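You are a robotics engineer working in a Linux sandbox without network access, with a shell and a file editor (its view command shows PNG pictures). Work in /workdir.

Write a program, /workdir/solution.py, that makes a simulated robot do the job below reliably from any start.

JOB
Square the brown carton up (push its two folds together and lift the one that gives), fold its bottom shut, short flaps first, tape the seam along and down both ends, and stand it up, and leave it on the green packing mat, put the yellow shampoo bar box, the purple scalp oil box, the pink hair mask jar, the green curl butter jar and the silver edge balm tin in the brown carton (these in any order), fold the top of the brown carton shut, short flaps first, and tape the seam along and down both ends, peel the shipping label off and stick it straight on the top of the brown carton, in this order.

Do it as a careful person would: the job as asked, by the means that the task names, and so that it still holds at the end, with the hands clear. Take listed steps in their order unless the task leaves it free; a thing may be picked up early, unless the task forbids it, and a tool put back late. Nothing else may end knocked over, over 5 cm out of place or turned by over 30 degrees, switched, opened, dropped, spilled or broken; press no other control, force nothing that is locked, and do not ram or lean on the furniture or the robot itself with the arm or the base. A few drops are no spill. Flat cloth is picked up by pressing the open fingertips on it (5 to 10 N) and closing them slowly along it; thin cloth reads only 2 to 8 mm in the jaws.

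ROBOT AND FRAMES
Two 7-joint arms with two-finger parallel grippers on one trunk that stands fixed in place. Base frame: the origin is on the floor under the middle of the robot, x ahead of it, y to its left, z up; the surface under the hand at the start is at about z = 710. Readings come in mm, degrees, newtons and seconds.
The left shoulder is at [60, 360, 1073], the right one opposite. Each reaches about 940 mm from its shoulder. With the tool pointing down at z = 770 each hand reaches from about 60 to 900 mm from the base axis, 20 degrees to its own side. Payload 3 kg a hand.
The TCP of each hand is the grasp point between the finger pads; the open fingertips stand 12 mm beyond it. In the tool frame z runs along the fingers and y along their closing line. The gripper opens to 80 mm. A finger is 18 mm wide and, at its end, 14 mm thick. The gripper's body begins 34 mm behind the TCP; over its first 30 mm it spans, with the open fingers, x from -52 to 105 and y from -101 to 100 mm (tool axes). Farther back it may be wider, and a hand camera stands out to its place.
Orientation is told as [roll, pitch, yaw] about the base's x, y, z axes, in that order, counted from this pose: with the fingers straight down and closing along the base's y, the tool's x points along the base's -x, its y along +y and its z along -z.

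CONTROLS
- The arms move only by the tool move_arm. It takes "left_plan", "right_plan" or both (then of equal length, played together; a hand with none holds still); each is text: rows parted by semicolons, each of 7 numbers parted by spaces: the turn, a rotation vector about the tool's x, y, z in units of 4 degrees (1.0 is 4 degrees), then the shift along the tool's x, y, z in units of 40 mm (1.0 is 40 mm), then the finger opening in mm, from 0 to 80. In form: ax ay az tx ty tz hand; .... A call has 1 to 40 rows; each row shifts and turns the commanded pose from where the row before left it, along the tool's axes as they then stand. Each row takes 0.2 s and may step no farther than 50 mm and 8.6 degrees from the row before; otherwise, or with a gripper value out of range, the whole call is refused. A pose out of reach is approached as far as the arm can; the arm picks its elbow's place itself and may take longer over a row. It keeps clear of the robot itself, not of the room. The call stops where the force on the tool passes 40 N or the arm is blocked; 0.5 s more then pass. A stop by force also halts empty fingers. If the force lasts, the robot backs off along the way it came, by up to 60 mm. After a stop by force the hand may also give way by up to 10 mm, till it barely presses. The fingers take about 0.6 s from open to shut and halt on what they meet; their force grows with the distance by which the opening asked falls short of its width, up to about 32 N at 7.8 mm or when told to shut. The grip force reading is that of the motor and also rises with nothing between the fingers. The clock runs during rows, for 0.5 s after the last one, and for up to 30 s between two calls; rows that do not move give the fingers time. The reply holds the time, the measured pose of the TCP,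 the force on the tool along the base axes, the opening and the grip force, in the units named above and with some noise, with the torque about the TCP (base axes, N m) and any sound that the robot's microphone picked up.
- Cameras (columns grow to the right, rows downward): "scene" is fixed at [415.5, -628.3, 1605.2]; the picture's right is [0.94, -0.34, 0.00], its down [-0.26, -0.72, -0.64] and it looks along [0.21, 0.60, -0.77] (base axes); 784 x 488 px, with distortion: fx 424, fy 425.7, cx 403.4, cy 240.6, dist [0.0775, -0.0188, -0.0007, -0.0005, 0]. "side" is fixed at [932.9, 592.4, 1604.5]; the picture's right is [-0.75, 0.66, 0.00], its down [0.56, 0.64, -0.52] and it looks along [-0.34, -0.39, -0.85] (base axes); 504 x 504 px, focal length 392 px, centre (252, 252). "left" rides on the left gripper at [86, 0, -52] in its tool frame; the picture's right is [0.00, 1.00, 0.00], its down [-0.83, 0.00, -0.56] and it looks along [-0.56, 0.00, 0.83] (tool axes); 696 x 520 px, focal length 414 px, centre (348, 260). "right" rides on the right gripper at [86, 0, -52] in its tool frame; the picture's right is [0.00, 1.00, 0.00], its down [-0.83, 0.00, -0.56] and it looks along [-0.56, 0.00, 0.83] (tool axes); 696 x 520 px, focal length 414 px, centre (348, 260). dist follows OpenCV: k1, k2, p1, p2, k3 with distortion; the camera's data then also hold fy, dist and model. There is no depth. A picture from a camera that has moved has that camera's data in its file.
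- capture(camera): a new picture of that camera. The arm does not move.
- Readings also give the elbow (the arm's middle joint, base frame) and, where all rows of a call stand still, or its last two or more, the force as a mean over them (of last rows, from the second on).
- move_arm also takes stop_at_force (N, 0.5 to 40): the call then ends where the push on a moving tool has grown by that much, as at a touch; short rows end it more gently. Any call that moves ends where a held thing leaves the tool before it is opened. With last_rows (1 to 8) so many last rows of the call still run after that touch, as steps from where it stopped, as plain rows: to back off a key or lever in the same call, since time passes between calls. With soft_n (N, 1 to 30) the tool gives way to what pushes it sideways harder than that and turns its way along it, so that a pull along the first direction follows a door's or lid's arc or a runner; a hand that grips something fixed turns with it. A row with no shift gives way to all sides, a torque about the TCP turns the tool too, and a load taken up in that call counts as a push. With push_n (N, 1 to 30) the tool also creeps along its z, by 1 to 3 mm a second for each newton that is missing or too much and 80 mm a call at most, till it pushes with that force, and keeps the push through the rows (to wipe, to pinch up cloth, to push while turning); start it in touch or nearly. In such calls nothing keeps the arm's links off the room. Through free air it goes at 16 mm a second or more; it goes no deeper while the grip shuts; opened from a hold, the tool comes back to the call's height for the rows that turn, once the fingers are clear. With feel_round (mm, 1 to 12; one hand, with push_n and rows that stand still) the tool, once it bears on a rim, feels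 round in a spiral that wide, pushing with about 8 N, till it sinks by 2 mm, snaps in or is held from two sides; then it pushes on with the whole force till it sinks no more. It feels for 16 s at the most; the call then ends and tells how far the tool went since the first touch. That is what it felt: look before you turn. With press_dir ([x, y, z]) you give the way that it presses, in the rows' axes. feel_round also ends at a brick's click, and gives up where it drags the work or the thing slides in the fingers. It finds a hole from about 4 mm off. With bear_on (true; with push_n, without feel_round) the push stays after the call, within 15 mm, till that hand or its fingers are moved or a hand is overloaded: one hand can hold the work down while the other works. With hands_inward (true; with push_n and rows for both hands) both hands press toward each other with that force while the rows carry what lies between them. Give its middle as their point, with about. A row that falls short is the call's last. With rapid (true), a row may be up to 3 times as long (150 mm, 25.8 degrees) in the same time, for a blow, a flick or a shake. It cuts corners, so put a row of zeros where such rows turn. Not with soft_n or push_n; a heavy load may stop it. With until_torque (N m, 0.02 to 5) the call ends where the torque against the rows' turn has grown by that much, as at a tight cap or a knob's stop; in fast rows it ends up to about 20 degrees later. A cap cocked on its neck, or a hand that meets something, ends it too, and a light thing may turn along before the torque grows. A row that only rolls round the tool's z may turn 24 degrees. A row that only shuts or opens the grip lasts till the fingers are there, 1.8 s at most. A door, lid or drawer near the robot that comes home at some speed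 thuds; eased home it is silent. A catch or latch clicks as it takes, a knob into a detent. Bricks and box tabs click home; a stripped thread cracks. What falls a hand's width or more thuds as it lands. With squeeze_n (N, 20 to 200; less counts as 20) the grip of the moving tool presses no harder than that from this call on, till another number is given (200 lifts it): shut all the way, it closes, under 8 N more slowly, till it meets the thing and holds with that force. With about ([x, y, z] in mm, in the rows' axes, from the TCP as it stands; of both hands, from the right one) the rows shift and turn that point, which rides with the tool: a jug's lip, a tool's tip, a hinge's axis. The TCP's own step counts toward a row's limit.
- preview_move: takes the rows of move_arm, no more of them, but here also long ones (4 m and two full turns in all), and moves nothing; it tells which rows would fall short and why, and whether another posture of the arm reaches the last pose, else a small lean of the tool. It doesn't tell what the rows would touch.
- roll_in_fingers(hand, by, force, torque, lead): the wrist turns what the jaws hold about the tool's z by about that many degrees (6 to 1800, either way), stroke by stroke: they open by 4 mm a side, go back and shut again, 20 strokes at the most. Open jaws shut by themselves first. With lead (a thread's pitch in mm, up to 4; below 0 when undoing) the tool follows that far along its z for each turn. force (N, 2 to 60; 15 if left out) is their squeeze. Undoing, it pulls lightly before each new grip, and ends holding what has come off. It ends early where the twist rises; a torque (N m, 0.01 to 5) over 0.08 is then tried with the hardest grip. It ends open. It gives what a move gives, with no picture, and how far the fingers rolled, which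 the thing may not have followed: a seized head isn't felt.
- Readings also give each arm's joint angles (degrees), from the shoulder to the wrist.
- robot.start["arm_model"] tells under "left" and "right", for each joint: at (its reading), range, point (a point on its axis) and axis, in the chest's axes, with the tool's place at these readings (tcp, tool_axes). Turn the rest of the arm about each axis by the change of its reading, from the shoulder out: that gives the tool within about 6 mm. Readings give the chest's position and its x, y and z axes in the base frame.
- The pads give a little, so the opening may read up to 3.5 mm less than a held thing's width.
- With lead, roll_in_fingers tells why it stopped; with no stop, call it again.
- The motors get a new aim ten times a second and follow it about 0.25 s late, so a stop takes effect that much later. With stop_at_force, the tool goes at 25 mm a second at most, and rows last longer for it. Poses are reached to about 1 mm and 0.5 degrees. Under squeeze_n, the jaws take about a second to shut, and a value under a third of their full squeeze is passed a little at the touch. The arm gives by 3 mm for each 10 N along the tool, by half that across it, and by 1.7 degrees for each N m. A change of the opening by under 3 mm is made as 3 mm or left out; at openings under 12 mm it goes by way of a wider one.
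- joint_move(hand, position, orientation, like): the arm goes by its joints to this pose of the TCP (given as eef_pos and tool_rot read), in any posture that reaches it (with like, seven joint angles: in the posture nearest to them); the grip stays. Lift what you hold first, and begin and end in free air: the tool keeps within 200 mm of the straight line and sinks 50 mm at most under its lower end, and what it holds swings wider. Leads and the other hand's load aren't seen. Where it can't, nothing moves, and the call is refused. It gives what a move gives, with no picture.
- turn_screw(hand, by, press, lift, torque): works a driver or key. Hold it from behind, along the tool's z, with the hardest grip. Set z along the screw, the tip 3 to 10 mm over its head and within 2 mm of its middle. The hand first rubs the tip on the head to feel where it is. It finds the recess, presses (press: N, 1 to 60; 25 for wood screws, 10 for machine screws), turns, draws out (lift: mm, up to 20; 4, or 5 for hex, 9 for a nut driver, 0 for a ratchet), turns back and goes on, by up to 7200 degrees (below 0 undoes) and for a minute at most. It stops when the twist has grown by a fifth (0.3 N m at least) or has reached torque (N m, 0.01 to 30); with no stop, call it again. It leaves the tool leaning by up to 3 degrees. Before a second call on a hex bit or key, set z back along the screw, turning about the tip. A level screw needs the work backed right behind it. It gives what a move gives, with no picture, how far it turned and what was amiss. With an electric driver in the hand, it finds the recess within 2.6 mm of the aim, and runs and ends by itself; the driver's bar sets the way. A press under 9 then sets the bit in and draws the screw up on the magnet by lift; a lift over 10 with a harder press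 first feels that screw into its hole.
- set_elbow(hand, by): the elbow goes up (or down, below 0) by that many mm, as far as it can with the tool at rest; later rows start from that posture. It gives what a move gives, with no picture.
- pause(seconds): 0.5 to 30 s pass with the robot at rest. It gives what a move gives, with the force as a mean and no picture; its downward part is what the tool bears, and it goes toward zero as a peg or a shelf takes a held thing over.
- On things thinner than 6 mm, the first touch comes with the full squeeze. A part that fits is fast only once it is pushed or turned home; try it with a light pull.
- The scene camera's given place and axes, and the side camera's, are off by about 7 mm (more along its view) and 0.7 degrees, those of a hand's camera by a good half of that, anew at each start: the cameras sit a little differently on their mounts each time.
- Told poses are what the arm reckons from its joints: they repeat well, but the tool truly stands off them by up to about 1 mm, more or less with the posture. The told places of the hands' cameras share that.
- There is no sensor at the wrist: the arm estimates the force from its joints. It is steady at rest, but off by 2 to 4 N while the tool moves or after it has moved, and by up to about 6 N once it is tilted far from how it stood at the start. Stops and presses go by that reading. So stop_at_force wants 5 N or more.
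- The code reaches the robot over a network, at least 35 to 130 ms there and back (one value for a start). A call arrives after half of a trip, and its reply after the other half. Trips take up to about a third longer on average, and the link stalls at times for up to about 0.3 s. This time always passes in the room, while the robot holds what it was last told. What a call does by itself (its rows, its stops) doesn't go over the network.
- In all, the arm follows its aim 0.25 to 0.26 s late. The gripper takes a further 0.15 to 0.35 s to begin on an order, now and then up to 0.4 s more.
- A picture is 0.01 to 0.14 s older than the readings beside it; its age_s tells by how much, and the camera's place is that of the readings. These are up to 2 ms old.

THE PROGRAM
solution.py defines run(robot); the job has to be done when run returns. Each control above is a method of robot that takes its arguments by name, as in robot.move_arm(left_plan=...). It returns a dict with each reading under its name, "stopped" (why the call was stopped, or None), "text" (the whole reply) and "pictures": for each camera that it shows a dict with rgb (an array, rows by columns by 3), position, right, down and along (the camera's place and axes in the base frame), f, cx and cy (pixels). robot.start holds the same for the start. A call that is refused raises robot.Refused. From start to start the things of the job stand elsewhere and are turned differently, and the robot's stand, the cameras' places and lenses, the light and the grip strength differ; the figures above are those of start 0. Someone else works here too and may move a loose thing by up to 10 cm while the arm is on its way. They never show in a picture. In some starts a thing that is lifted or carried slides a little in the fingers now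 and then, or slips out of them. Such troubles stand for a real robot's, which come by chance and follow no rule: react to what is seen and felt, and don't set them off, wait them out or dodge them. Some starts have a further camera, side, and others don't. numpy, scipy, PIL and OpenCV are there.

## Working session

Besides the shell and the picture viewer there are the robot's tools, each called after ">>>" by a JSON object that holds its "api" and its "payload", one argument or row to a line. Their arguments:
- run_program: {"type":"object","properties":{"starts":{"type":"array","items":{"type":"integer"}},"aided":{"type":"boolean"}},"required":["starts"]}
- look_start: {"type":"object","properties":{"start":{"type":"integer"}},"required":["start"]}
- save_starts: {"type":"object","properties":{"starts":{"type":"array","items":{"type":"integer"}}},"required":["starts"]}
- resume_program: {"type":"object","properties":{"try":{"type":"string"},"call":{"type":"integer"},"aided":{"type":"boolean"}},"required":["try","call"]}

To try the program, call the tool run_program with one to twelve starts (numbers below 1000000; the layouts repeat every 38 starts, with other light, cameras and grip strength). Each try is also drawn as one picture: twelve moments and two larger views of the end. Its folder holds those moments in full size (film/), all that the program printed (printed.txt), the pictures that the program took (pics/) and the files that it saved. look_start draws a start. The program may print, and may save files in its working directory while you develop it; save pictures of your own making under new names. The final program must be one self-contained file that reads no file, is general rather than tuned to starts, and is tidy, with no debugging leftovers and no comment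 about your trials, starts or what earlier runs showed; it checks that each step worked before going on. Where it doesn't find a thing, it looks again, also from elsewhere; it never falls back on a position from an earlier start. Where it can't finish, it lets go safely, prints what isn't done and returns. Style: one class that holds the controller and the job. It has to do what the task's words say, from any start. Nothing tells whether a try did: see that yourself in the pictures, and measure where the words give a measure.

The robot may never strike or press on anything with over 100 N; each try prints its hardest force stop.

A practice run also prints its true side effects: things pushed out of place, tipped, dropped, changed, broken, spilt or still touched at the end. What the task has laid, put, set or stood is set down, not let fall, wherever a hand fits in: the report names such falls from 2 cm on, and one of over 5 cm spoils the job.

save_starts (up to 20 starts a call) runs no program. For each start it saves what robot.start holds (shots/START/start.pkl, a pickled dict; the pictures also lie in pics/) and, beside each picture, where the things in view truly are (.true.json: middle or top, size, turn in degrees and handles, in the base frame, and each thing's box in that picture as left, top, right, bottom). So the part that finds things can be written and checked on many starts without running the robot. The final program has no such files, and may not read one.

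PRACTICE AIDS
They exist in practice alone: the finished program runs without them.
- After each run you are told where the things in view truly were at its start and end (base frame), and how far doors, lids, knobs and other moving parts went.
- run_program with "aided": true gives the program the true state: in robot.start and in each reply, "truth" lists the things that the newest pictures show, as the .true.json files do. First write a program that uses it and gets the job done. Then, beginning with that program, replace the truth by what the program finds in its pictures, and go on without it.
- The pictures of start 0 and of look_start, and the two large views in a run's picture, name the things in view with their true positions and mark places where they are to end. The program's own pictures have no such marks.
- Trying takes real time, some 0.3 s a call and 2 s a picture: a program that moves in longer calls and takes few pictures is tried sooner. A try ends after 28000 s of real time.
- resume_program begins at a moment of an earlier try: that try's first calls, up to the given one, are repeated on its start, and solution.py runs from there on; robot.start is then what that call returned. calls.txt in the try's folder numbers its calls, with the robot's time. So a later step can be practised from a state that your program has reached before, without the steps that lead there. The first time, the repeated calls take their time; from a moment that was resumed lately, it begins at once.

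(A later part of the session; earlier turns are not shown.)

```bash
cd /workdir; sed -n 1,480p src/c_job.py
```

```text
class Packer:
    """The arm controller and the packing job. A step that fails raises RuntimeError."""

    def __init__(self, robot):
        self.robot = robot
        self.now = robot.start
        self.aim = {h: self.tool(h) for h in HANDS}
        self.jaws = {h: 80.0 for h in HANDS}
        self.sounds = []
        self.way_back = {}
        self.mounts = {h: np.eye(4) for h in HANDS}
        self.mat_views, self.views = [], []
        self.mat = self.carton = self.shape = self.gun = self.gun_home = self.label = None
        self.skew = 0.0
        self.goods, self.sizes, self.packed, self.vacated = {}, dict(GOODS), [], []

    # ------------------------------------------------------------------ controller

    def tool(self, hand):
        roll, pitch, yaw = self.now[hand + '_tool_rot']
        return shift(*self.now[hand + '_eef_pos']) @ rz(yaw) @ ry(pitch) @ rx(roll) @ DOWN

    def force(self, hand):
        return np.array(self.now[hand + '_force'])

    def moment(self, hand):
        return np.array(self.now[hand + '_moment'])

    def opening(self, hand):
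        return self.now[hand + '_opening']

    def note(self, reply):
        self.now = {**self.now, **reply}
        for line in reply['text'].splitlines():
            if line.startswith('heard:'):
                self.sounds += line[6:].replace(',', ' ').split()

    def move(self, left=None, right=None, jaws=None, step=45.0, swing=8.0, rest=0, jolts=2, **options):
        """Take the hands in step through these poses. False if the motion was stopped or fell short."""
        paths = {h: [p] if isinstance(p, np.ndarray) else list(p) for h, p in zip(HANDS, (left, right)) if p is not None}
        self.jaws.update(jaws or {})
        for h in jaws or {}:
            paths.setdefault(h, [self.aim[h]])
        poses = {h: [self.aim[h]] for h in paths}
        for k in range(max(map(len, paths.values()))):
            legs = {h: (poses[h][-1], p[min(k, len(p) - 1)]) for h, p in paths.items()}
            rows = max(max(norm(a[:3, 3] - b[:3, 3]) / step, angle_between(a, b) / swing, 0.5) for a, b in legs.values())
            rows = int(np.ceil(rows))
            for h, (a, b) in legs.items():
                poses[h] += [blend(a, b, (i + 1) / rows) for i in range(rows)]
        for p in poses.values():
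            p += [p[-1]] * rest
            count = len(p) - 1
        for first in range(0, count, 40):
            last = min(first + 40, count)
            plans = {h + '_plan': '; '.join(self.row(p[i], p[i + 1], self.jaws[h]) for i in range(first, last))
                     for h, p in poses.items()}
            self.note(self.robot.move_arm(**plans, **options))
            arrived = True
            for h, p in poses.items():
                gap = norm(self.tool(h)[:3, 3] - p[last][:3, 3])
                lost = self.now['stopped'] or 'short' in self.now['text'] or gap > 12 + 0.6 * norm(self.force(h))
                close = gap < 8 and angle_between(self.tool(h), p[last]) < 6 and not self.now['stopped']
                if lost:
                    p[last] = self.tool(h)
                self.aim[h] = p[last]
                arrived = arrived and (close or not lost)
            jolt = re.search(r'row (\d+).*passed its limit', self.now['stopped'] or '')
            if jolt and jolts and step <= 12:
                # Meeting something hard stops even a slow move that is meant to touch it: go on at half the speed.
                remainder = {h: p[first + max(int(jolt.group(1)) - 1, 1):] for h, p in poses.items()}
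                return self.move(**remainder, step=step / 2, swing=swing / 2, jolts=jolts - 1, **options)
            if not arrived:
                return False
        return True

    @staticmethod
    def row(a, b, opening):
        d = inv(a) @ b
        values = np.r_[np.degrees(Rotation.from_matrix(d[:3, :3]).as_rotvec()) / 4, d[:3, 3] / 40, opening]
        return ' '.join('%.6f' % v for v in values)

    def go(self, left=None, right=None, **options):
        if not self.move(left, right, **options):
            raise RuntimeError('a hand did not get where it was sent (%s)' % (self.now['stopped'] or 'out of reach'))

    def pair(self, pose, values=None, opening=None, **options):
        """Both hands to pose(side), or through pose(side, value) for each value."""
        paths = [pose(s) if values is None else [pose(s, v) for v in values] for s in SIDES]
        self.go(*paths, jaws=None if opening is None else dict.fromkeys(HANDS, opening), **options)

    def wait(self, seconds):
        self.note(self.robot.pause(seconds=seconds))

    def bear_down(self, hand, pose, z, push, step=10):
        """Go to pose(z), then on up or down until the hand presses about this hard. Returns that z."""
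        free = self.force(hand)[2]
        self.go(**{hand: pose(z)}, step=step, rest=2)
        for _ in range(3):
            missing = push - (self.force(hand)[2] - free)
            if abs(missing) < 0.25 * push:
                return z
            z -= np.clip(0.3 * missing, -4, 4)
            self.go(**{hand: pose(z)}, step=4, rest=2)
        if self.force(hand)[2] - free < 0.4 * push:
            raise RuntimeError('the %s hand found nothing to press on' % hand)
        return z

    def lift(self, height, hands=HANDS):
        """Straight up, until the TCPs are at least this high."""
        low = {h: raised(self.aim[h], height - self.aim[h][2, 3]) for h in hands if self.aim[h][2, 3] < height - 2}
        if low:
            self.move(**low)

    def travel(self, left=None, right=None, **options):
        """Through free air to these poses. An arm that falls short, or whose elbow has drifted, goes on by its joints."""
        self.move(left, right, **options)
        for hand, T in zip(HANDS, (left, right)):
            joints = self.now[hand + '_joint angles']
            if T is None or (np.allclose(self.aim[hand], T) and max(abs(joints[0]), abs(joints[2])) < 50):
                continue
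            angles = Rotation.from_matrix((T @ DOWN)[:3, :3]).as_euler('xyz', degrees=True)
            try:
                self.note(self.robot.joint_move(hand=hand, position=T[:3, 3].tolist(), orientation=angles.tolist(), like=EASY_JOINTS))
                self.aim[hand] = self.tool(hand)
            except self.robot.Refused:
                pass

    def set_down(self, hand, depth):
        """Lower what the hand holds until something bears it."""
        self.move(**{hand: raised(self.aim[hand], -depth)}, step=4, stop_at_force=5)

    def holds(self, hand):
        return self.jaws[hand] == 0 and self.opening(hand) > 1.5

    def put_down(self, hand, above, grip):
        """By way of the poses above, set what the hand holds down in this grasp and let go of it."""
        self.way_back.pop(hand, None)
        self.go(**{hand: [*above, raised(grip, 22)]}, step=25)
        self.move(**{hand: raised(grip, -4)}, step=5, stop_at_force=5)
        self.go(jaws={hand: min(self.opening(hand) + 30, 80)}, rest=1)
        self.go(**{hand: [raised(grip, 45), above[-1]]})

    def draw_clear(self):
        """After trouble: put back or set down what the hands hold, open them and take them up."""
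        for hand in filter(self.holds, HANDS):
            if hand in self.way_back:
                self.lift(960, [hand])
                with contextlib.suppress(RuntimeError):
                    self.put_down(hand, *self.way_back[hand])
            if self.holds(hand):
                self.set_down(hand, self.aim[hand][2, 3] - TABLE)
        self.way_back.clear()
        self.move(jaws={h: max(self.jaws[h], min(self.opening(h) + 30, 80)) for h in HANDS}, rest=1)
        self.move(*[self.aim[h] @ shift(0, 0, -30) for h in HANDS], step=15)
        self.lift(990)

    def until(self, done, action, tries=3):
        """Do a step and check it. While it is not done, do it again."""
        trouble = 'it did not come out as it should'
        for _ in range(tries):
            try:
                action()
            except RuntimeError as error:
                trouble = error
                self.draw_clear()
            if done():
                return
        raise RuntimeError(trouble)

    @staticmethod
    def parking(side):
        return shift(480, side * 400, 1030) @ edgewise(side)

    def viewpoint(self, side, aside=0.0):
        """Beside the carton, with the camera on the line where it meets the mat."""
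        x, y = self.carton[:2, 3]
        return shift(min(x - 30, 640) + aside, y + side * 235, 1030) @ edgewise(side, 14)

    def step_back(self, aside=0.0):
        self.lift(990)
        self.travel(*[self.viewpoint(s, aside) for s in SIDES], jaws=dict.fromkeys(HANDS, 80), rest=1)

    def spot(self, kind):
        """Where the carton is worked on: on the mat, as near as both arms need it."""
        x, y = self.mat
        if kind == 'flat':
            return on_mat(min(x - 5, max(x - 45, 640), 690), y)
        if kind == 'tube':
            return on_mat(min(x - 10, max(x - 60, 630), 680), np.clip(60, y - 60, y + 60), 90)
        if kind == 'across':
            return on_mat(min(x - 10, max(x - 60, 650), 695), y - 60, 90)
        x, y = min(x + 10, max(x - 33, 640), 672), max(y - 80, min(y - 20, -60))
        return on_mat(x, y, -np.clip(0.18 * (x - 640) + 0.035 * y, 0, 8.5))

    # ------------------------------------------------------------------ looking

    def picture(self, hand):
        view = read_picture(self.robot.capture(camera=hand)['pictures'][hand], hand)
        view.pose = view.told @ self.mounts[hand]
        return view

    def look_from(self, hand, pose):
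        self.lift(pose[2, 3] - 60, [hand])
        self.travel(**{hand: pose}, jaws={hand: 80}, rest=1)
        return self.picture(hand)

    def look_down(self, hand, spot):
        """A picture from over this spot, or from as near to that as the arm gets with ease."""
        shoulder = SHOULDER[:2] * [1, SIDES[HANDS.index(hand)]]
        out = np.asarray(spot) - [30, 0] - shoulder
        return self.look_from(hand, shift(*(shoulder + out * np.clip(norm(out), 330, 700) / norm(out)), 985) @ ry(16) @ DOWN)

    def tune_cameras(self, views):
        """Add these views to those in which the edges of the mat tell how the cameras sit on the hands."""
        self.mat_views += [(v, placed(self.carton, carton_parts(self.shape))) for v in views]
        for _ in range(2):
            sightings = [(v.hand, v.told, mat_edges(v, self.mat, parts)) for v, parts in self.mat_views]
            self.mat, self.mounts = calibrate(sightings, self.mat)
            for view, _ in self.mat_views:
                view.pose = view.told @ self.mounts[view.hand]

    def survey(self):
        """Find the mat, the flat carton, the label and the tape gun."""
        views = []
        for x in (470, 600):
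            outer = [shift(x, y, 1090) @ ry(14) @ DOWN for y in (430, -370)]
            for hand, y in zip(HANDS, (130, -30)):
                self.travel(*outer, rest=1)
                views += [self.picture(hand), self.look_from(hand, shift(x, y, 1090) @ ry(14) @ DOWN)]
            self.mat = find_mat(views)
            marks, self.carton = (0, None) if self.mat is None else find_flat(views, self.mat)
            if marks > 0.8:
                break
        if self.carton is None:
            raise RuntimeError('the mat is nowhere to be seen')
        self.shape = FLAT
        self.tune_cameras(views)
        self.carton = find_flat(views, self.mat)[1]
        self.travel(self.parking(1))
        self.see_gun()
        self.see_label()

    def see_carton(self, *shapes):
        """Find the carton from both sides, in the shape it had or in one of these. Returns the shape that fits best."""
        shapes = shapes or (self.shape,)
        for aside in (0, -70, 40):
            self.step_back(aside)
            self.views = [self.picture(h) for h in HANDS]
            near = [self.carton]
            far = [on_mat(*(self.mat + d), yaw_of(self.carton) + a) for d in ((0, 0), (-80, 90), (-80, -90)) for a in (0, 45, 90, -45)]
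            for starts in (near, near + far):
                fits = [(*fit_carton(self.views, self.mat, shape, starts), shape) for shape in shapes]
                misfit, place, skew, shape = min(fits, key=lambda fit: fit[0])
                if misfit < (0.045 if starts is near else 0.075):
                    self.carton, self.skew, self.shape = place, skew, shape
                    if len(self.mat_views) < 16:
                        self.tune_cameras(self.views)
                        _, self.carton, self.skew = fit_carton(self.views, self.mat, shape, [place])
                    if shape != FLAT:
                        self.carton = facing(self.carton, 45 if shape != LYING else 0)
                    return shape
        raise RuntimeError('the carton is not to be seen as it should be')

    def flaps_are(self, shape, before):
        """Whether both of the flaps in which these shapes differ, and which face the cameras, lie as in the first."""
        self.see_carton(shape, before)
        axis = int(abs(wrap(yaw_of(self.carton), 180)) < 45)
        marks = [[flutes(self.views, self.carton, self.skew, s[0], axis, side, s[1 + axis]) for s in (shape, before)] for side in SIDES]
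        self.shape = shape if all(1.2 * now > was for now, was in marks) else before
        return self.shape == shape

    def seek(self, hand, name, find, last, spots, least=1):
        """Look at a thing from above, and from other sides if that leaves doubt. If it is not where it was, try these spots."""
        for spot in ([] if last is None else [last[:2, 3]]) + spots:
            views = [self.look_down(hand, spot)]
            found = [find(views, spot)]
            if found[0][0] < 0.3:
                continue
            middle = found[0][1][:2, 3]
            if norm(middle - spot) > 60:
                views, found = [], []
            for aside in ((0, 0), (-20, 70), (-60, -50))[len(views):]:
                if len(views) >= least and found[-1][0] > 0.78:
                    break
                views.append(self.look_down(hand, middle + aside))
                found.append(find(views, middle))
            best = max(found[least - 1:], key=lambda f: f[0])
            if best[0] > 0.58:
                return best[1:]
        raise RuntimeError('the %s is nowhere to be seen' % name)

    def beside_mat(self, side, *distances):
        return [np.array([x, self.mat[1] + side * d]) for d in distances for x in (650, 480, 800)]

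    def see_gun(self):
        self.gun, = self.seek('right', 'tape gun', find_gun, self.gun, self.beside_mat(-1, 300, 480, 100), 1 + (self.gun is not None))

    def see_label(self):
        self.label, = self.seek('right', 'label', lambda views, spot: find_label(views[-1], spot), self.label, self.beside_mat(-1, 450, 300))

    def see_good(self, name):
        """Find this one of the goods, and note the others that show beside it."""
        def find(views, spot):
            found = {n: find_good(views[-1], n, spot) for n in GOODS if n not in self.packed}
            for n, (score, place, size) in found.items():
                if score > 0.7:
                    self.goods[n], self.sizes[n] = place, size
            return found[name]

        place, self.sizes[name] = self.seek('left', name, find, self.goods.get(name), self.beside_mat(1, 330, 150, 520))
        self.goods[name] = raised(place, (MAT - TABLE) * (np.abs(place[:2, 3] - self.mat) < MAT_HALF).all())

    # ------------------------------------------------------------------ erecting

    def plan_drag(self, end):
        """Where the two hands press on the flat carton: over the mat if they can, and within easy reach."""
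        carry = end @ inv(self.carton)
        stroke = yaw_of(carry)
        tips = np.array([(x, y, 0) for x in (-28, 28) for y in (-100, 100)])
        best, most = None, -np.inf
        for x, y, skew in itertools.product(range(-60, 61, 15), range(-120, 121, 15), (0, -15, 15, -30, 30)):
            start = on_mat(*apply(self.carton, [x, y, 0])[:2], skew - stroke / 2)
            if np.any(np.abs(apply(inv(self.carton) @ start, tips)[:, :2]) > FLAT_HALF - 6):
                continue
            on = (MAT_HALF - np.abs(apply(start, tips)[:, :2] - self.mat)).min()
            reach = [norm(apply(T, [0, side * 92, 0])[:2] - SHOULDER[:2] * [1, side]) for T in (start, carry @ start) for side in SIDES]
            score = min(on, 5) - 0.05 * np.hypot(x, y) - 0.15 * abs(skew) - max(max(reach) - 745, 0) - max(400 - min(reach), 0)
            if score > most:
                best, most = start, score
        return best, carry @ best

    def align_flat(self):
        """Drag the flat carton, pressed by both hands, until its folds lie left and right and its bottom faces us."""
        def press(side, frame, height):
            return frame @ shift(0, side * 92, height + 12) @ edgewise(side, 4)

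        goal = self.spot('flat')
        for _ in range(8):
            self.see_carton(FLAT)
            self.carton = settle_flat(self.views, self.mat, self.carton)
            error, away = wrap(-yaw_of(self.carton)), norm(self.carton[:2, 3] - goal[:2, 3])
            if abs(error) < 6 and away < 18:
                return
            target = goal @ rz(error / np.ceil(max(abs(error), 1) / 62) - error)
            start, end = self.plan_drag(target)
            self.pair(lambda s: press(s, start, 60), opening=30)
            self.pair(lambda s: press(s, start, 16), step=20)
            self.pair(lambda s: press(s, start, 7), step=4, rest=2)
            heights = {s: 7 + np.clip((self.force(h)[2] - 14) * 0.3, -4, 4) for s, h in zip(SIDES, HANDS)}
            self.pair(lambda s, t: press(s, blend(start, end, t), heights[s]), np.linspace(0, 1, 7), step=12, swing=4)
            self.pair(lambda s: press(s, end, 60), step=25)
            self.carton = target
        raise RuntimeError('the flat carton would not come into line')

    def square_up(self):
        """Push the folds together, lift the right one, and lean the tube past square so that it springs back to square."""
        base = self.carton @ shift(0, WIDE, 0)

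        def tip(side, y, z, tilt=0.0, up=0.0):
            return base @ shift(0, y, z) @ rx(-side * tilt) @ shift(0, side * 9, 12 - up) @ edgewise(side)

        def folds(side, push, rise=0.0):
            # Both hands lean left, so that they bear on the long walls and the short walls are free to swing out.
            return tip(1, LONG - push, 1.5, 8) if side > 0 else tip(-1, -LONG - 2 * WIDE + push + rise / 28, 1 + rise, -8)

        def creases(side, row):
            angle, rock, push, tilts = row[0], row[1], row[2], row[3:]
            gap = BOARD * sind(min(angle, 90)) - push
            foot = -LONG - (108 if push < 0 else np.interp(angle, [32, 130], [0, 108]))
            if side > 0:
                return tip(1, foot + 2 * LONG * cosd(rock) + gap, BOARD + 2 * LONG * sind(rock), tilts[0], 3 + min(rock, 4))
            return tip(-1, foot - 2 * WIDE * cosd(angle - rock) - gap, BOARD + 2 * WIDE * sind(angle - rock), tilts[1], 3)

        self.pair(lambda s: raised(folds(s, -9), 35), opening=40)
        self.pair(lambda s: folds(s, -8), step=10)
        self.pair(lambda s: folds(s, 4), step=2)
        self.pair(lambda s, v: folds(s, *v), [(7, 28), (14, 28)], step=4, rest=1)
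        self.pair(creases, [(15, 0, 7, 4, -5), (22, 0, 3, 0, 0), (32, 0, 1, 0, 0)], step=6, rest=1)
        if norm(self.tool('left')[:3, 3] - self.tool('right')[:3, 3]) > 373:
            self.pair(lambda s, v: folds(s, *v), [(4, 28), (4, 0), (-9, 0)], step=6)
            raise RuntimeError('the folds did not give')
        self.pair(creases, [(45, 6, 1, 5, 0), (60, 15, 1, 10, 0), (75, 25, 0, 15, 0), (90, 35, 0, 20, 0), (100, 40, 0, 24, 0),
                            (110, 45, 0, 28, 0), (120, 50, 0, 32, 0), (130, 55, 0, 36, 10), (134, 57, 0, 38, 14)], step=8)
        self.wait(4)
        self.pair(creases, [(125, 50, -1, 36, 5), (115, 42, -1, 34, 0), (108, 34, -1, 34, 0), (102, 26, -1, 34, 0),
                            (97, 18, -2, 34, 0), (93, 11, -3, 34, 0), (90, 6, -4, 34, 0)], step=9)
        self.go(shift(0, 8, 4) @ self.aim['left'], shift(0, -15, 8) @ self.aim['right'], step=5)
        self.go(shift(0, 20, 80) @ self.aim['left'], shift(0, -50, 40) @ self.aim['right'])
        self.carton = base @ shift(0, -123, 0)

    def pinch_flap(self, hand):
        self.go(jaws={hand: 0}, rest=2)
        if not 1.5 < self.opening(hand) < 8:
            raise RuntimeError('the %s hand missed the flap' % hand)

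    def stand_bottom_up(self):
        """Take the lying tube by its upper bottom flap and stand it on its top flaps."""
        middle = self.carton @ shift(0, 0, WIDE + BOARD)
        grip = shift(-108, -4, WIDE + BOARD / 2) @ rz(20) @ ry(-90) @ rz(-90) @ DOWN
        goal = self.spot('tube')
        self.go(middle @ shift(-50, 0, 80) @ grip, self.parking(-1), jaws={'left': 50})
        self.go([middle @ shift(-50, 0, 0) @ grip, middle @ grip], step=20)
        self.pinch_flap('left')
        path = []
        for angle, height in ((0, 90), (15, 125), (30, 150), (45, 158), (60, 160), (75, 152), (90, 137)):
            frame = blend(middle, goal @ rz(-90), angle / 90)
            frame[2, 3] = MAT + height
            path.append(frame @ ry(angle) @ grip)
        self.go(path, step=20, swing=5)
        self.set_down('left', 18)
        self.go(jaws={'left': 40}, rest=1)
        self.go([raised(self.aim['left'], 40), shift(-50, 20, 60) @ self.aim['left']])
        self.carton = goal

    def erect(self):
        if self.shape == FLAT:
            self.align_flat()
            self.square_up()
        else:
            self.stand_bottom_up()

    def fold_shorts(self):
        """Crease both short flaps as far in as they go, so that they stay down."""
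        end = self.shape[0]
        frame = self.carton @ rz(-90) @ shift(0, 0, CREASE[end] - 4)
        deepest = {1: 158, -1: 158} if end == 'bottom' else {1: 108, -1: 135}
        angles = [0, 15, 30, 50, 70, 84, 90] + list(np.linspace(100, deepest[-1], 7))
        self.pair(lambda s: raised(short_push(frame, s, -12, 14), 90), opening=80)
        self.pair(lambda s: short_push(frame, s, -12, 14), step=25)
        self.pair(lambda s, a: short_push(frame, s, min(a, deepest[s])), angles, step=12)
        self.wait(4 if end == 'bottom' else 15)
        self.pair(lambda s, a: short_push(frame, s, min(a, deepest[s])), angles[-2:1:-1], step=15)
        self.pair(lambda s: raised(short_push(frame, s, 30), 80))

    def pinch_longs(self, spread):
        """Each hand takes one long flap. Returns the frame of the creases."""
        self.carton = facing(self.carton, 135)
        frame = self.carton @ shift(0, 0, CREASE[self.shape[0]])
        self.pair(lambda s: long_pinch(frame, -s, 130, spread), opening=50)
        self.pair(lambda s: long_pinch(frame, -s, 62, spread), step=25)
        self.go(jaws=dict.fromkeys(HANDS, 0), rest=1)
        if not all(1.5 < self.opening(h) < 8 for h in HANDS):
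            raise RuntimeError('the hands missed the long flaps')

    def swivel(self, kind, spreads):
        """Slide and turn the carton, held by both long flaps, to this spot on the mat."""
        goal, height = facing(self.spot(kind), 135), CREASE[self.shape[0]]
        self.pair(lambda s, t: long_pinch(raised(blend(self.carton, goal, t), height), -s, 62, np.interp(t, [0, 1], spreads)),
                  np.linspace(0, 1, 13)[1:])
        self.carton = goal

    def let_go_of_longs(self):
        self.go(jaws=dict.fromkeys(HANDS, 44))
        self.go(*[self.aim[h] @ shift(0, 0, -70) for h in HANDS])

    def stands(self, kind):
        goal = self.spot(kind)
        return apart(self.carton, goal) < 35 and abs(wrap(yaw_of(self.carton) - yaw_of(goal), 180)) < 14

    def bring_to(self, kind):
        """Turn the open carton to this spot, unless it stands there."""
        def carry():
            self.pinch_longs(spread)
            self.swivel(kind, (spread, 0.0))
            self.let_go_of_longs()

        spread = 8.0 * (self.shape[2] < 0)
        if not self.stands(kind):
            self.until(lambda: self.see_carton() and self.stands(kind), carry)

    def fold_longs(self):
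        """Crease the long flaps down onto the short ones. They spring back to a roof."""
        end = self.shape[0]
        frame = self.carton @ shift(0, 0, CREASE[end])
        angles = [-10, 0, 10, 20, 30, 45, 60, 75, 85, 92, 98]

        def push(side, angle, gap=0.0):
            if end == 'bottom':
```

```bash
cd /workdir; sed -n 481,1000p src/c_job.py
```

```text
                return outer_face(frame, side, WIDE, angle, 52 - angle / 12, 25, gap)
            return outer_face(frame, side, WIDE, angle, 62 - angle / 8, 35, gap, -35)

        def hold(z):
            return frame @ shift(-7, 33, z) @ rx(-12) @ shift(0, 0, 12) @ edgewise(1)

        if end == 'bottom':
            self.pair(lambda s: raised(push(s, -10, 12), 70), opening=80)
            self.pair(lambda s: push(s, -10, 12))
            self.pair(push, angles[:5], step=12)
            if max(norm(self.force(h)) for h in HANDS) > 22:
                raise RuntimeError('the long flaps jam on the short ones')
            self.pair(push, angles[5:], step=12)
        else:
            # Over the goods the short flaps do not stay flat, so one hand holds them until a long flap covers them.
            self.go(hold(110), raised(push(-1, -15, 15), 70), jaws=dict.fromkeys(HANDS, 80))
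            self.go(hold(50), push(-1, -15, 15))
            self.go(hold(-11), step=12)
            self.go(right=[push(-1, a) for a in angles], step=12)
            self.go([shift(0, 10, 0) @ hold(30), shift(0, 30, 0) @ hold(110), raised(push(1, -15, 15), 70), push(1, -15, 15)])
            self.go([push(1, a) for a in angles], step=12)
        self.wait(4)
        self.go(*[[push(s, a) for a in (90, 75, 60, 45)] + [raised(push(s, 40), 60)] for s in SIDES], step=15)

    # ------------------------------------------------------------------ taping

    def gun_grip(self, place, share=1.0):
        """The grasp on the handle, tilted left as far as the hand needs to stay over the label feeder, or a share of that."""
        def tilted(tilt):
            return place @ GUN_HANDLE @ rx(-tilt) @ inv(GUN_HANDLE) @ GUN_GRIP @ ry(1)

        for tilt in range(0, 21, 2):
            body = apply(inv(self.label) @ tilted(tilt), [(x, y, -34) for x in (-20, 20) for y in range(-101, 0, 10)])
            if not np.any((np.abs(body[:, :2] - FEEDER_MIDDLE) < 68).all(1) & (body[:, 2] < 2)):
                break
        return tilted(tilt * share)

    def take_gun(self):
        """The place that it is first taken from is its home, to which it goes back even if it slips from the hand."""
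        def grab():
            self.see_gun()
            grip = self.gun_grip(self.gun)
            self.go(right=grip @ shift(0, 0, -70), jaws={'right': 50})
            self.go(right=grip, step=20)
            self.go(jaws={'right': 0}, rest=4)
            if not self.holds('right'):
                raise RuntimeError('the hand missed the tape gun')
            if self.gun_home is None:
                self.gun_home = self.gun
            home = self.gun_grip(self.gun_home, 0.7)
            self.way_back['right'] = [shift(-30, 0, 160) @ home], home
            self.go(right=raised(grip, 40), step=15)
            if not 19 < self.opening('right') < 25:
                raise RuntimeError('the tape gun lies askew in the hand')

        self.until(lambda: self.holds('right'), grab)

    def put_gun_back(self):
        self.put_down('right', *self.way_back['right'])

    def gun_is_home(self):
        self.see_gun()
        return apart(self.gun, self.gun_home) < 30 and angle_between(self.gun, self.gun_home) < 15

    def tidy_gun(self):
        if not self.gun_is_home():
            self.until(self.gun_is_home, lambda: (self.take_gun(), self.put_gun_back()))
        self.gun_home = None

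    def tape_seam(self):
        """Run the gun up the far wall, along the seam and down the near wall, then tip it to cut the tape."""
        seam = self.carton @ shift(0, 0, CREASE[self.shape[0]]) @ rz(180)
        roller = GUN_ROLLER.copy()
        tail = -45
        last = [-135, tail, 0]

        def gun(u, z, lean=0.0):
            return seam @ shift(u, 0, z) @ GUN_UPRIGHT @ rz(lean) @ shift(*-roller) @ GUN_GRIP

        def roll(*way, step=8, rest=0):
            last[:len(way[-1])] = way[-1]
            self.go(right=[gun(*w) for w in way], step=step, swing=3, rest=rest)
            if not 19 < self.opening('right') < 27:
                raise RuntimeError('the tape gun has shifted in the hand')

        def dab(z):
            """A steady push on the far wall would only twist the gun in the jaws; a quick one makes the tape take hold."""
            rips = self.sounds.count('rip')
            for u, up in ((-107, 0), (-103, 4)):
                roll((-125, z + up), step=25)
                roll((u, z + up), step=25)
                roll((-125, z + up), step=25)
                if self.sounds.count('rip') > rips:
                    return

        def press_near(z):
            return seam @ shift(89, 0, z) @ ry(25) @ shift(-9, 0, 12) @ rz(180) @ DOWN

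        def press_far(z, aside=0.0):
            return seam @ rz(180) @ shift(35, 20 + aside, z) @ rx(-25) @ shift(0, -9, 12) @ edgewise(1)

        self.take_gun()
        self.go(press_near(80), raised(self.gun @ GUN_GRIP, 190), jaws={'left': 36}, step=30)
        self.bear_down('left', press_near, -3, 19, step=12)
        try:
            self.go(right=[shift(0, -220, 0) @ gun(-135, 0), gun(-135, tail + 5)], step=25)
            self.sounds.clear()
            for z in (tail, -30, -12):
                dab(z)
            roll((-122, 28), (-96, 28), step=15, rest=2)
            free = self.force('right')[2]
            for _ in range(3):
                roll((-94, 10), step=4, rest=2)
                missing = 9 - (self.force('right')[2] - free)
                roller[0] -= np.clip(missing / 2.2, -5, 5)
                if abs(missing) < 3:
                    break
            roll((-70, 8, 8), (0, 8, 8), step=6)
            self.go([press_near(40), shift(0, 200, 60) @ press_near(40), press_far(70, 170)], step=25, jaws={'left': 36})
            roll((92, 8, 10), (96, 9.5, 35), step=6)
            self.go(press_far(40), jaws={'left': 80}, step=30)
            self.bear_down('left', press_far, -3, 17)
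            roll((104, 9.5, 44), (115, 8, 50), (124, 2, 62), (126, -6, 78))
            roll((114, -6, 78), (109, -38, 78), step=4)
            self.sounds.clear()
            for lean in (48, 44, 40, 36):
                roll((113, -40, lean))
                if 'snap' in self.sounds:
                    break
        finally:
            u, z, lean = last
            if abs(u) > LONG and z < 9:
                self.move(right=[gun(np.sign(u) * 135, z + 2, min(lean, 48)), gun(np.sign(u) * 145, z + 20, min(lean, 48))], step=8, swing=3)
            up = [raised(self.aim['left'], 63), shift(0, 200, 123) @ self.aim['left']]
            self.move(up, [raised(self.aim['right'], 50), shift(30, -190, 0) @ gun(np.clip(u * 1.2, -130, 130), 30, min(lean, 20))], step=25)
        self.put_gun_back()

    def seam_is_taped(self):
        """Look at the seam from before and from behind the carton: the tape has to run along it and down both ends."""
        end = self.shape[0]
        roof, shut = (end, 90, 52), (end, 90, 90)
        self.see_carton(shut, roof)
        top = self.carton @ shift(0, 0, CREASE[end])
        hand = HANDS[int(top[1, 3] < 0)]
        views, tails = list(self.views), []
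        for frame, pose in ((top @ rz(180), shift(-100, 0, 100) @ ry(8)), (top, shift(-144, 0, 135) @ ry(-11))):
            views.append(self.look_from(hand, frame @ pose @ DOWN))
            tails += list(tape_shows(views[-1], frame @ shift(-LONG - BOARD, 0, 0) @ ry(90), (10, 30)))
            self.step_back()
        seam = np.any([tape_shows(v, raised(top, BOARD), range(-95, 96, 19)) for v in views], 0)
        self.shape = shut if seam.mean() > 0.5 else roof
        return seam.all() and all(tails)

    def tape(self):
        self.until(self.seam_is_taped, self.tape_seam)
        self.tidy_gun()

    # ------------------------------------------------------------------ standing it up

    def stand_upright(self):
        """Tip the carton onto the left fingers, take its upper top flap with the right, and turn it over."""
        base = self.carton
        outer, height = WIDE + BOARD, CREASE['bottom'] + BOARD / 2

        def tipped(angle):
            return base @ shift(0, outer - 1.5, 0) @ rx(-angle) @ shift(0, 1.5 - outer, 0)

        def against(angle, point, normal, R):
            body = inv(base) @ tipped(angle)
            return base @ touch(apply(body, point), body[:3, :3] @ normal, R)

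        def press(angle, gap):
            return against(angle, [0, outer - 16, height + gap], [0, 0, 1], edgewise(1, 22))

        def push(angle, gap=0.0):
            return against(angle, [0, -outer - gap, 162], [0, -1, 0], edgewise(-1, 45))

        def catch(angle, gap=0.0):
            if angle <= 50:
                return against(angle, [0, outer + gap, height - 22], [0, 1, 0], edgewise(1, 45))
            edge = apply(inv(base) @ tipped(angle), [0, outer, height])
            return base @ shift(*edge) @ edgewise(1, 45) @ shift(9, 0, 10)

        self.go(press(0, 50), raised(push(0, 40), 100), jaws=dict.fromkeys(HANDS, 80))
        self.go(press(0, 5), push(0, 10), step=25)
        free = self.force('left')[2]
        self.go(press(0, -1.5), push(0, 1), step=4, rest=2)
        gap = -1.5 + np.clip((self.force('left')[2] - free - 5) * 0.3, -3, 3)
        angles = (0, 5, 10, 15, 20)
        self.go([press(a, gap) for a in angles], [push(a, 1 - a / 20) for a in angles], step=6)
        self.go([press(20, 40), shift(0, 130, 0) @ press(20, 40), shift(0, 40, 20) @ catch(41), catch(41)], step=25)
        self.go(right=[push(a) for a in (26, 32, 36, 39)], step=6)
        self.go(right=push(39, 50), step=20)
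        self.go([catch(a) for a in (45, 50, 55, 60)], step=6)

        crease = shift(0, -WIDE - BOARD / 2, FLAP)
        grip = crease @ shift(0, 0, -61) @ ry(20) @ rx(180) @ DOWN
        held = tipped(60) @ crease @ rx(-22) @ inv(crease)
        self.go(right=[shift(0, -60, 90) @ held @ grip, held @ grip @ shift(0, 0, -60)], step=25)
        self.go(right=held @ grip, step=15)
        self.pinch_flap('right')
        self.go([shift(0, 45, 45) @ catch(60), shift(0, 110, 200) @ catch(60)], raised(self.aim['right'], 10), step=25)
        goal = self.spot('across')
        start, end = apply(held, [0, 0, 114]), goal[:3, 3] + [0, 0, 80]
        path = []
        for t in np.linspace(0, 1, 7)[1:]:
            place = start * (1 - t) + end * t + [0, 0, 55 * sind(180 * t)]
            path.append(shift(*place) @ rz(yaw_of(base) * (1 - t) + 90 * t) @ rx(-82 - 98 * t) @ shift(0, 0, -114) @ grip)
        self.go(self.parking(1), path[0], step=30)
        self.go(right=path[1:], step=20, swing=5)
        self.set_down('right', 25)
        self.go(jaws={'right': 40}, rest=1)
        self.go(right=raised(self.aim['right'], 100))
        self.carton = goal

    # ------------------------------------------------------------------ filling

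    def spread_longs(self):
        """Bend the long top flaps a little outward. The carton is turned for that, and back."""
        self.pinch_longs(0.0)
        self.swivel('along', (0.0, 0.0))
        frame = self.carton @ shift(0, 0, CREASE['top'])
        self.pair(lambda s, a: long_pinch(frame, -s, 62, a), (12, 24, 35), step=10, swing=4)
        self.wait(3)
        self.pair(lambda s, a: long_pinch(frame, -s, 62, a), (24, 12), step=10, swing=4)
        self.shape = SPREAD
        self.swivel('across', (12.0, 3.0))
        self.let_go_of_longs()

    def bend_shorts_out(self):
        """Lay the short top flaps flat outside, so that the hand gets down to the floor of the carton."""
        frame = self.carton @ rz(-90) @ shift(0, 0, CREASE['top'] - 2)
        angles = [0, 15, 30, 45, 60, 75, 90, 100, 110, 120, 130, 140]
        self.pair(lambda s: raised(inner_face(frame, s, 0, 15), 100), opening=80)
        self.pair(lambda s: inner_face(frame, s, 0, 10), step=25)
        self.pair(lambda s, a: inner_face(frame, s, a), angles, step=12)
        self.wait(3)
        self.pair(lambda s, a: inner_face(frame, s, a), [125, 110, 95, 80, 65], step=15)

    def room(self, name, grip):
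        """How far the left arm in this grasp stays from the carton, the other goods and what stands behind the mat."""
        balls = arm_spheres(grip)
        if balls is None or arm_spheres(self.over(grip)) is None:
            return -np.inf
        boxes = [(self.carton @ shift(0, 0, 90), [LONG + 5, WIDE + 22, 90]),
                 (self.carton @ shift(0, 0, 106), [LONG + FLAP + 4, WIDE + 4, 12]),
                 (shift(self.mat[0] + 200, self.mat[1] - 115, TABLE) @ ry(36) @ shift(100, 0, 160), [100, 215, 170])]
        boxes += [(raised(T, -self.sizes[n][2] / 2), np.array(self.sizes[n]) / 2 * (1 if 'box' in n else [0.9, 0.9, 1]))
                  for n, T in self.goods.items() if n != name]
        return min([clearance(balls, *box) for box in boxes] + [(balls[:, 2] - balls[:, 3]).min() - TABLE + 12])

    def plan_pick(self, name, place, leans=(LEAN, 0, 22, 30, 38, -13, -22, -30), tilts=(0, -12, 12, -22, 22)):
        """The score, yaw, lean and tilt of the best grasp: one with room, and like the one that loading needs."""
        length, width, _ = self.sizes[name]
        yaws = np.arange(-360, 361, 180) + yaw_of(place) if length > width else np.arange(-240, 121, 15)
        plans = [(-np.inf, 0, LEAN, 0)]
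        for yaw, lean, tilt in itertools.product(filter(lambda a: wrist_allows(place, a), yaws), leans, tilts):
            room = self.room(name, grasp(place, yaw, lean, tilt))
            score = min(room, 20) + min(room - 8, 0) - 0.35 * abs(lean - LEAN) - 0.6 * abs(tilt) - 0.02 * abs(yaw)
            plans.append((score, yaw, lean, tilt))
        return max(plans)

    @staticmethod
    def over(grip):
        """A pose well above a grasp, drawn in toward the shoulder where the arm is stretched."""
        away = grip[:2, 3] - SHOULDER[:2]
        return shift(*(-away / norm(away) * np.clip(norm(away) - 760, 0, 60)), 200) @ grip

    def carry_pose(self, yaw):
        return shift(min(self.carton[0, 3] - 40, 600), self.carton[1, 3] + 290, 985) @ rz(yaw) @ DOWN

    def pick(self, name):
        """Take one of the goods with the left hand and lift it. Returns the yaw, lean and tilt of the grasp."""
        self.see_good(name)
        score, *pose = self.plan_pick(name, self.goods[name])
        if score == -np.inf:
            raise RuntimeError('the %s is out of reach' % name)
        grip = grasp(self.goods[name], *pose)
        self.go([self.carry_pose(pose[0] / 2), self.over(grip), raised(grip, 45)], jaws={'left': 80})
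        self.go(grip, step=15, stop_at_force=10)
        self.go(jaws={'left': 0}, rest=1)
        if abs(self.opening('left') - self.sizes[name][1] + 1.5) > 5:
            raise RuntimeError('the hand missed the %s' % name)
        self.way_back['left'] = [self.carry_pose(pose[0] / 2), self.over(grip)], grip
        self.go([raised(grip, 45), self.over(grip)])
        return pose

    def set_nearer(self, name, yaw, lean, tilt):
        """Put a thing that could only be taken askew down on a free spot, for a better grasp."""
        def merit(plan):
            place, turned = plan
            return min(self.room(name, grasp(place, turned, lean, tilt)), self.plan_pick(name, place, [LEAN], [0])[0])

        spots = [(self.mat[0] + x, self.mat[1] + 172, MAT) for x in range(-115, 60, 35)] + self.vacated
        spots = [raised(shift(*p), self.sizes[name][2]) for p in spots]
        plans = [(p @ rz(a), a) for p in spots for a in range(-195, 121, 15) if wrist_allows(p, a)]
        place, turned = max(plans, key=merit)
        grip = grasp(place, turned, lean, tilt)
        self.put_down('left', [self.carry_pose((yaw + turned) / 2), self.over(grip)], grip)
        self.go(self.carry_pose(turned / 2))
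        self.goods[name] = place

    def load(self, name):
        """Take one of the goods and set it down in its place in the carton."""
        yaw, lean, tilt = self.pick(name)
        if abs(lean - LEAN) > 18 or tilt:
            self.set_nearer(name, yaw, lean, tilt)
            yaw = self.pick(name)[0]
        along, tilt, lowest = SLOTS[name]
        _, width, height = self.sizes[name]

        def slot(z):
            return self.carton @ rz(-90) @ shift(7, along, z - MAT) @ rx(tilt) @ ry(LEAN) @ DOWN

        self.go([self.carry_pose(yaw / 2), slot(970), slot(860)])
        self.go(slot(lowest + 35 + height - GOODS[name][2]), step=15)
        self.move(slot(lowest), step=5, stop_at_force=6)
        if not self.holds('left') or self.aim['left'][2, 3] > MAT + CREASE['top']:
            raise RuntimeError('the %s did not go into the carton' % name)
        self.go(jaws={'left': width + 8}, rest=1)
        self.note_packed(name)
        self.go([slot(830), slot(970)], step=25)

    def note_packed(self, name):
        place = self.goods.pop(name)
        self.vacated.append((*place[:2, 3], place[2, 3] - self.sizes[name][2]))
        self.packed.append(name)

    def is_packed(self, name):
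        """Whether this thing was let go in the carton, or else has slipped from the hand and shows in it."""
        self.see_carton()
        if name in self.goods:
            view = self.look_from('left', self.carton @ rz(-90) @ shift(20, 0, 270) @ ry(22) @ DOWN)
            score, place, _ = max((find_good(view, name, self.carton[:2, 3], 130, MAT + z) for z in (6, 40)), key=lambda f: f[0])
            if score > 0.55 and (np.abs(apply(inv(self.carton), place[:3, 3])[:2]) < [LONG, WIDE]).all():
                self.note_packed(name)
            self.step_back()
        return name in self.packed

    def fill(self):
        self.until(lambda: self.see_carton() == SPREAD, self.spread_longs)
        self.bring_to('across')
        self.until(lambda: self.flaps_are(OPEN_WIDE, SPREAD), self.bend_shorts_out)
        for name in GOODS:
            if name not in self.goods:
                self.see_good(name)
        for name in SLOTS:
            self.until(lambda: self.is_packed(name), lambda: self.load(name), 4)

    def raise_shorts(self):
        """Get under the short flaps, which lie flat outside, and bring them upright."""
        frame = self.carton @ rz(-90) @ shift(0, 0, CREASE['top'] - 4)

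        def under(side, angle, gap=0.0, out=0.0, up=0.0):
            return outer_face(frame @ shift(0, side * out, up), side, LONG, angle, 64, np.interp(angle, [-60, 20], [35, 25]), gap)

        self.pair(lambda s: under(s, -88, 4, 28, 150), opening=80)
        self.pair(lambda s, out: under(s, -88, 4, out), [28, 0], step=25)
        self.pair(under, [-80, -65, -50, -35, -15, 0, 15, 30, 45], step=10)
        self.wait(3)
        self.pair(lambda s, v: under(s, *v), [(25,), (5,), (-15, 10), (-15, 10, 20, 90)], step=20)

    # ------------------------------------------------------------------ label

    def stick_label(self):
        """Peel the label by its overhanging end, lay it along the right half of the top, and press it on."""
        self.see_label()
        feed = self.label
        steep = np.interp(norm(feed[:2, 3] - SHOULDER[:2] * [1, -1]), [420, 500], [67, 55])

        def lower_tip(frame, x, z, opening=0.0, tilt=steep):
            return frame @ shift(x, 0, z) @ ry(tilt - 90) @ shift(opening / 2, 0, 12) @ edgewise(-1)

        top = self.carton @ shift(-3, -33, CREASE['top'] + 2)

        def dab(x, z):
            return top @ shift(x + 3, 0, z) @ rz(-15) @ rx(-30) @ shift(0, 9, 12) @ edgewise(1)

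        self.go(self.parking(1), lower_tip(feed, -68, 100, 40), jaws={'left': 8, 'right': 40})
        self.go(right=lower_tip(feed, -68, 20, 40), step=25)
        self.go(right=[lower_tip(feed, x, z, 40) for x, z in ((-68, -16), (-47, -16), (-43, 4), (-35, 23))], step=8)
        for opening in (20, 0):
            self.go(right=lower_tip(feed, -35, 23, opening), jaws={'right': opening}, step=4, rest=1)
        self.go(right=[lower_tip(feed, x, z) for x, z in ((-20, 50), (0, 80), (0, 170))], step=10)
        self.go(right=[lower_tip(top, -5, 150, 0, 50), lower_tip(top, -2, 100, 0, 45)], step=25)
        self.go(right=[lower_tip(top, x, z, 0, 45) for x, z in ((-2, 84), (-22, 60), (-33, 36), (-37, 20))], step=5)
        # The glue holds on to the lower finger, so the other hand keeps the label down while that finger draws out.
        self.go([shift(30, 150, 40) @ dab(40, 20), dab(40, 20), dab(40, 6)], step=30)
        self.bear_down('left', lambda z: dab(40, z), -2, 9, step=2)
        self.go(right=lower_tip(top, -37, 20, 16, 45), jaws={'right': 16}, step=4, rest=2)
        self.go(right=[lower_tip(top, x, z, 16, 45) for x, z in ((-55, 19), (-70, 21))], step=6)
        self.move(right=[top @ shift(0, y, z) @ inv(top) @ self.aim['right'] for y, z in ((-60, 25), (-200, 170))])
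        for x in (0, -38):
            self.go([raised(self.aim['left'], 14), dab(x, 12), dab(x, 5)], step=20)
            self.bear_down('left', lambda z: dab(x, z), -2, 9, step=2)
        self.go([dab(-38, 30), shift(0, 150, 130) @ dab(0, 30)])

    def label_is_on(self):
        """Whether the label lies on the top, along the seam."""
        self.see_carton()
        top = self.carton @ shift(0, 0, CREASE['top'] + BOARD)
        view = self.look_down('right', top[:2, 3])
        fits = [fit_label(view, top @ shift(x, y, 0)) for x in (-15, 0, 15) for y in (-40, -25)]
        steps, place = max(fits, key=lambda fit: fit[0].sum())
        self.step_back()
        return np.sort(steps)[1] > 0.15 and abs(wrap(yaw_of(place) - yaw_of(top), 90)) < 10

    def is_on_mat(self):
        corners = apply(self.carton, rectangle((-LONG - BOARD, LONG + BOARD), (-WIDE - BOARD, WIDE + BOARD)))
        return (np.abs(corners[:, :2] - self.mat) < MAT_HALF).all()

    def push_onto_mat(self):
        """A carton that was drawn over the near edge of the mat, to be within reach, is pushed back."""
        goal = on_mat(self.mat[0] - 22, self.carton[1, 3])

        def push(frame, gap=0.0):
            return frame @ shift(-LONG - BOARD - 9 - gap, 0, CREASE['top'] - 12) @ DOWN

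        self.go(right=raised(push(self.carton, 15), 90), jaws={'right': 80})
        self.go(right=push(self.carton, 15), step=20)
        self.go(right=[push(blend(self.carton, goal, t)) for t in (0, 0.5, 1)], step=6, swing=2)
        self.go(right=[push(goal, 20), raised(push(goal, 20), 90)], step=20)
        self.carton = goal

    # ------------------------------------------------------------------ the job

    def stand_up(self):
        self.until(lambda: self.see_carton(FLAT, LYING, TUBE) == TUBE, self.erect, 6)

    def fold_bottom(self):
        self.bring_to('tube')
        self.until(lambda: self.flaps_are(BOTTOM_SHORTS, TUBE), self.fold_shorts)
        self.bring_to('along')
        self.until(lambda: self.flaps_are(BOTTOM_ROOF, BOTTOM_SHORTS), self.fold_longs)

    def turn_upright(self):
        def is_upright():
            self.see_carton(UPRIGHT, BOTTOM_SHUT)
            self.shape = UPRIGHT if abs(yaw_of(self.carton)) > 45 else BOTTOM_SHUT
            return self.shape == UPRIGHT

        self.until(is_upright, self.stand_upright)

    def fold_top(self):
        self.until(lambda: self.flaps_are(SPREAD, OPEN_WIDE), self.raise_shorts)
        self.until(lambda: self.flaps_are(TOP_SHORTS, SPREAD), self.fold_shorts)
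        self.bring_to('along')
        self.until(lambda: self.flaps_are(TOP_ROOF, TOP_SHORTS), self.fold_longs)

    def put_label_on(self):
        self.until(self.label_is_on, self.stick_label)

    def leave_on_mat(self):
        if not self.is_on_mat():
            self.until(lambda: self.see_carton() and self.is_on_mat(), self.push_onto_mat)

    def run(self):
        steps = [('find the things', self.survey), ('square the carton up', self.stand_up), ('fold the bottom', self.fold_bottom),
                 ('tape the bottom', self.tape), ('stand the carton up', self.turn_upright), ('put the goods in', self.fill),
                 ('fold the top', self.fold_top), ('tape the top', self.tape), ('stick the label on', self.put_label_on),
                 ('leave the carton on the mat', self.leave_on_mat)]
        while steps:
            try:
                steps[0][1]()
            except (RuntimeError, self.robot.Refused) as trouble:
                with contextlib.suppress(RuntimeError, self.robot.Refused):
                    self.draw_clear()
                print('Stopped, as %s. Not done: %s.' % (trouble, ', '.join(name for name, _ in steps)))
                return
            steps.pop(0)
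        print('The carton is packed, taped and labelled.')
```

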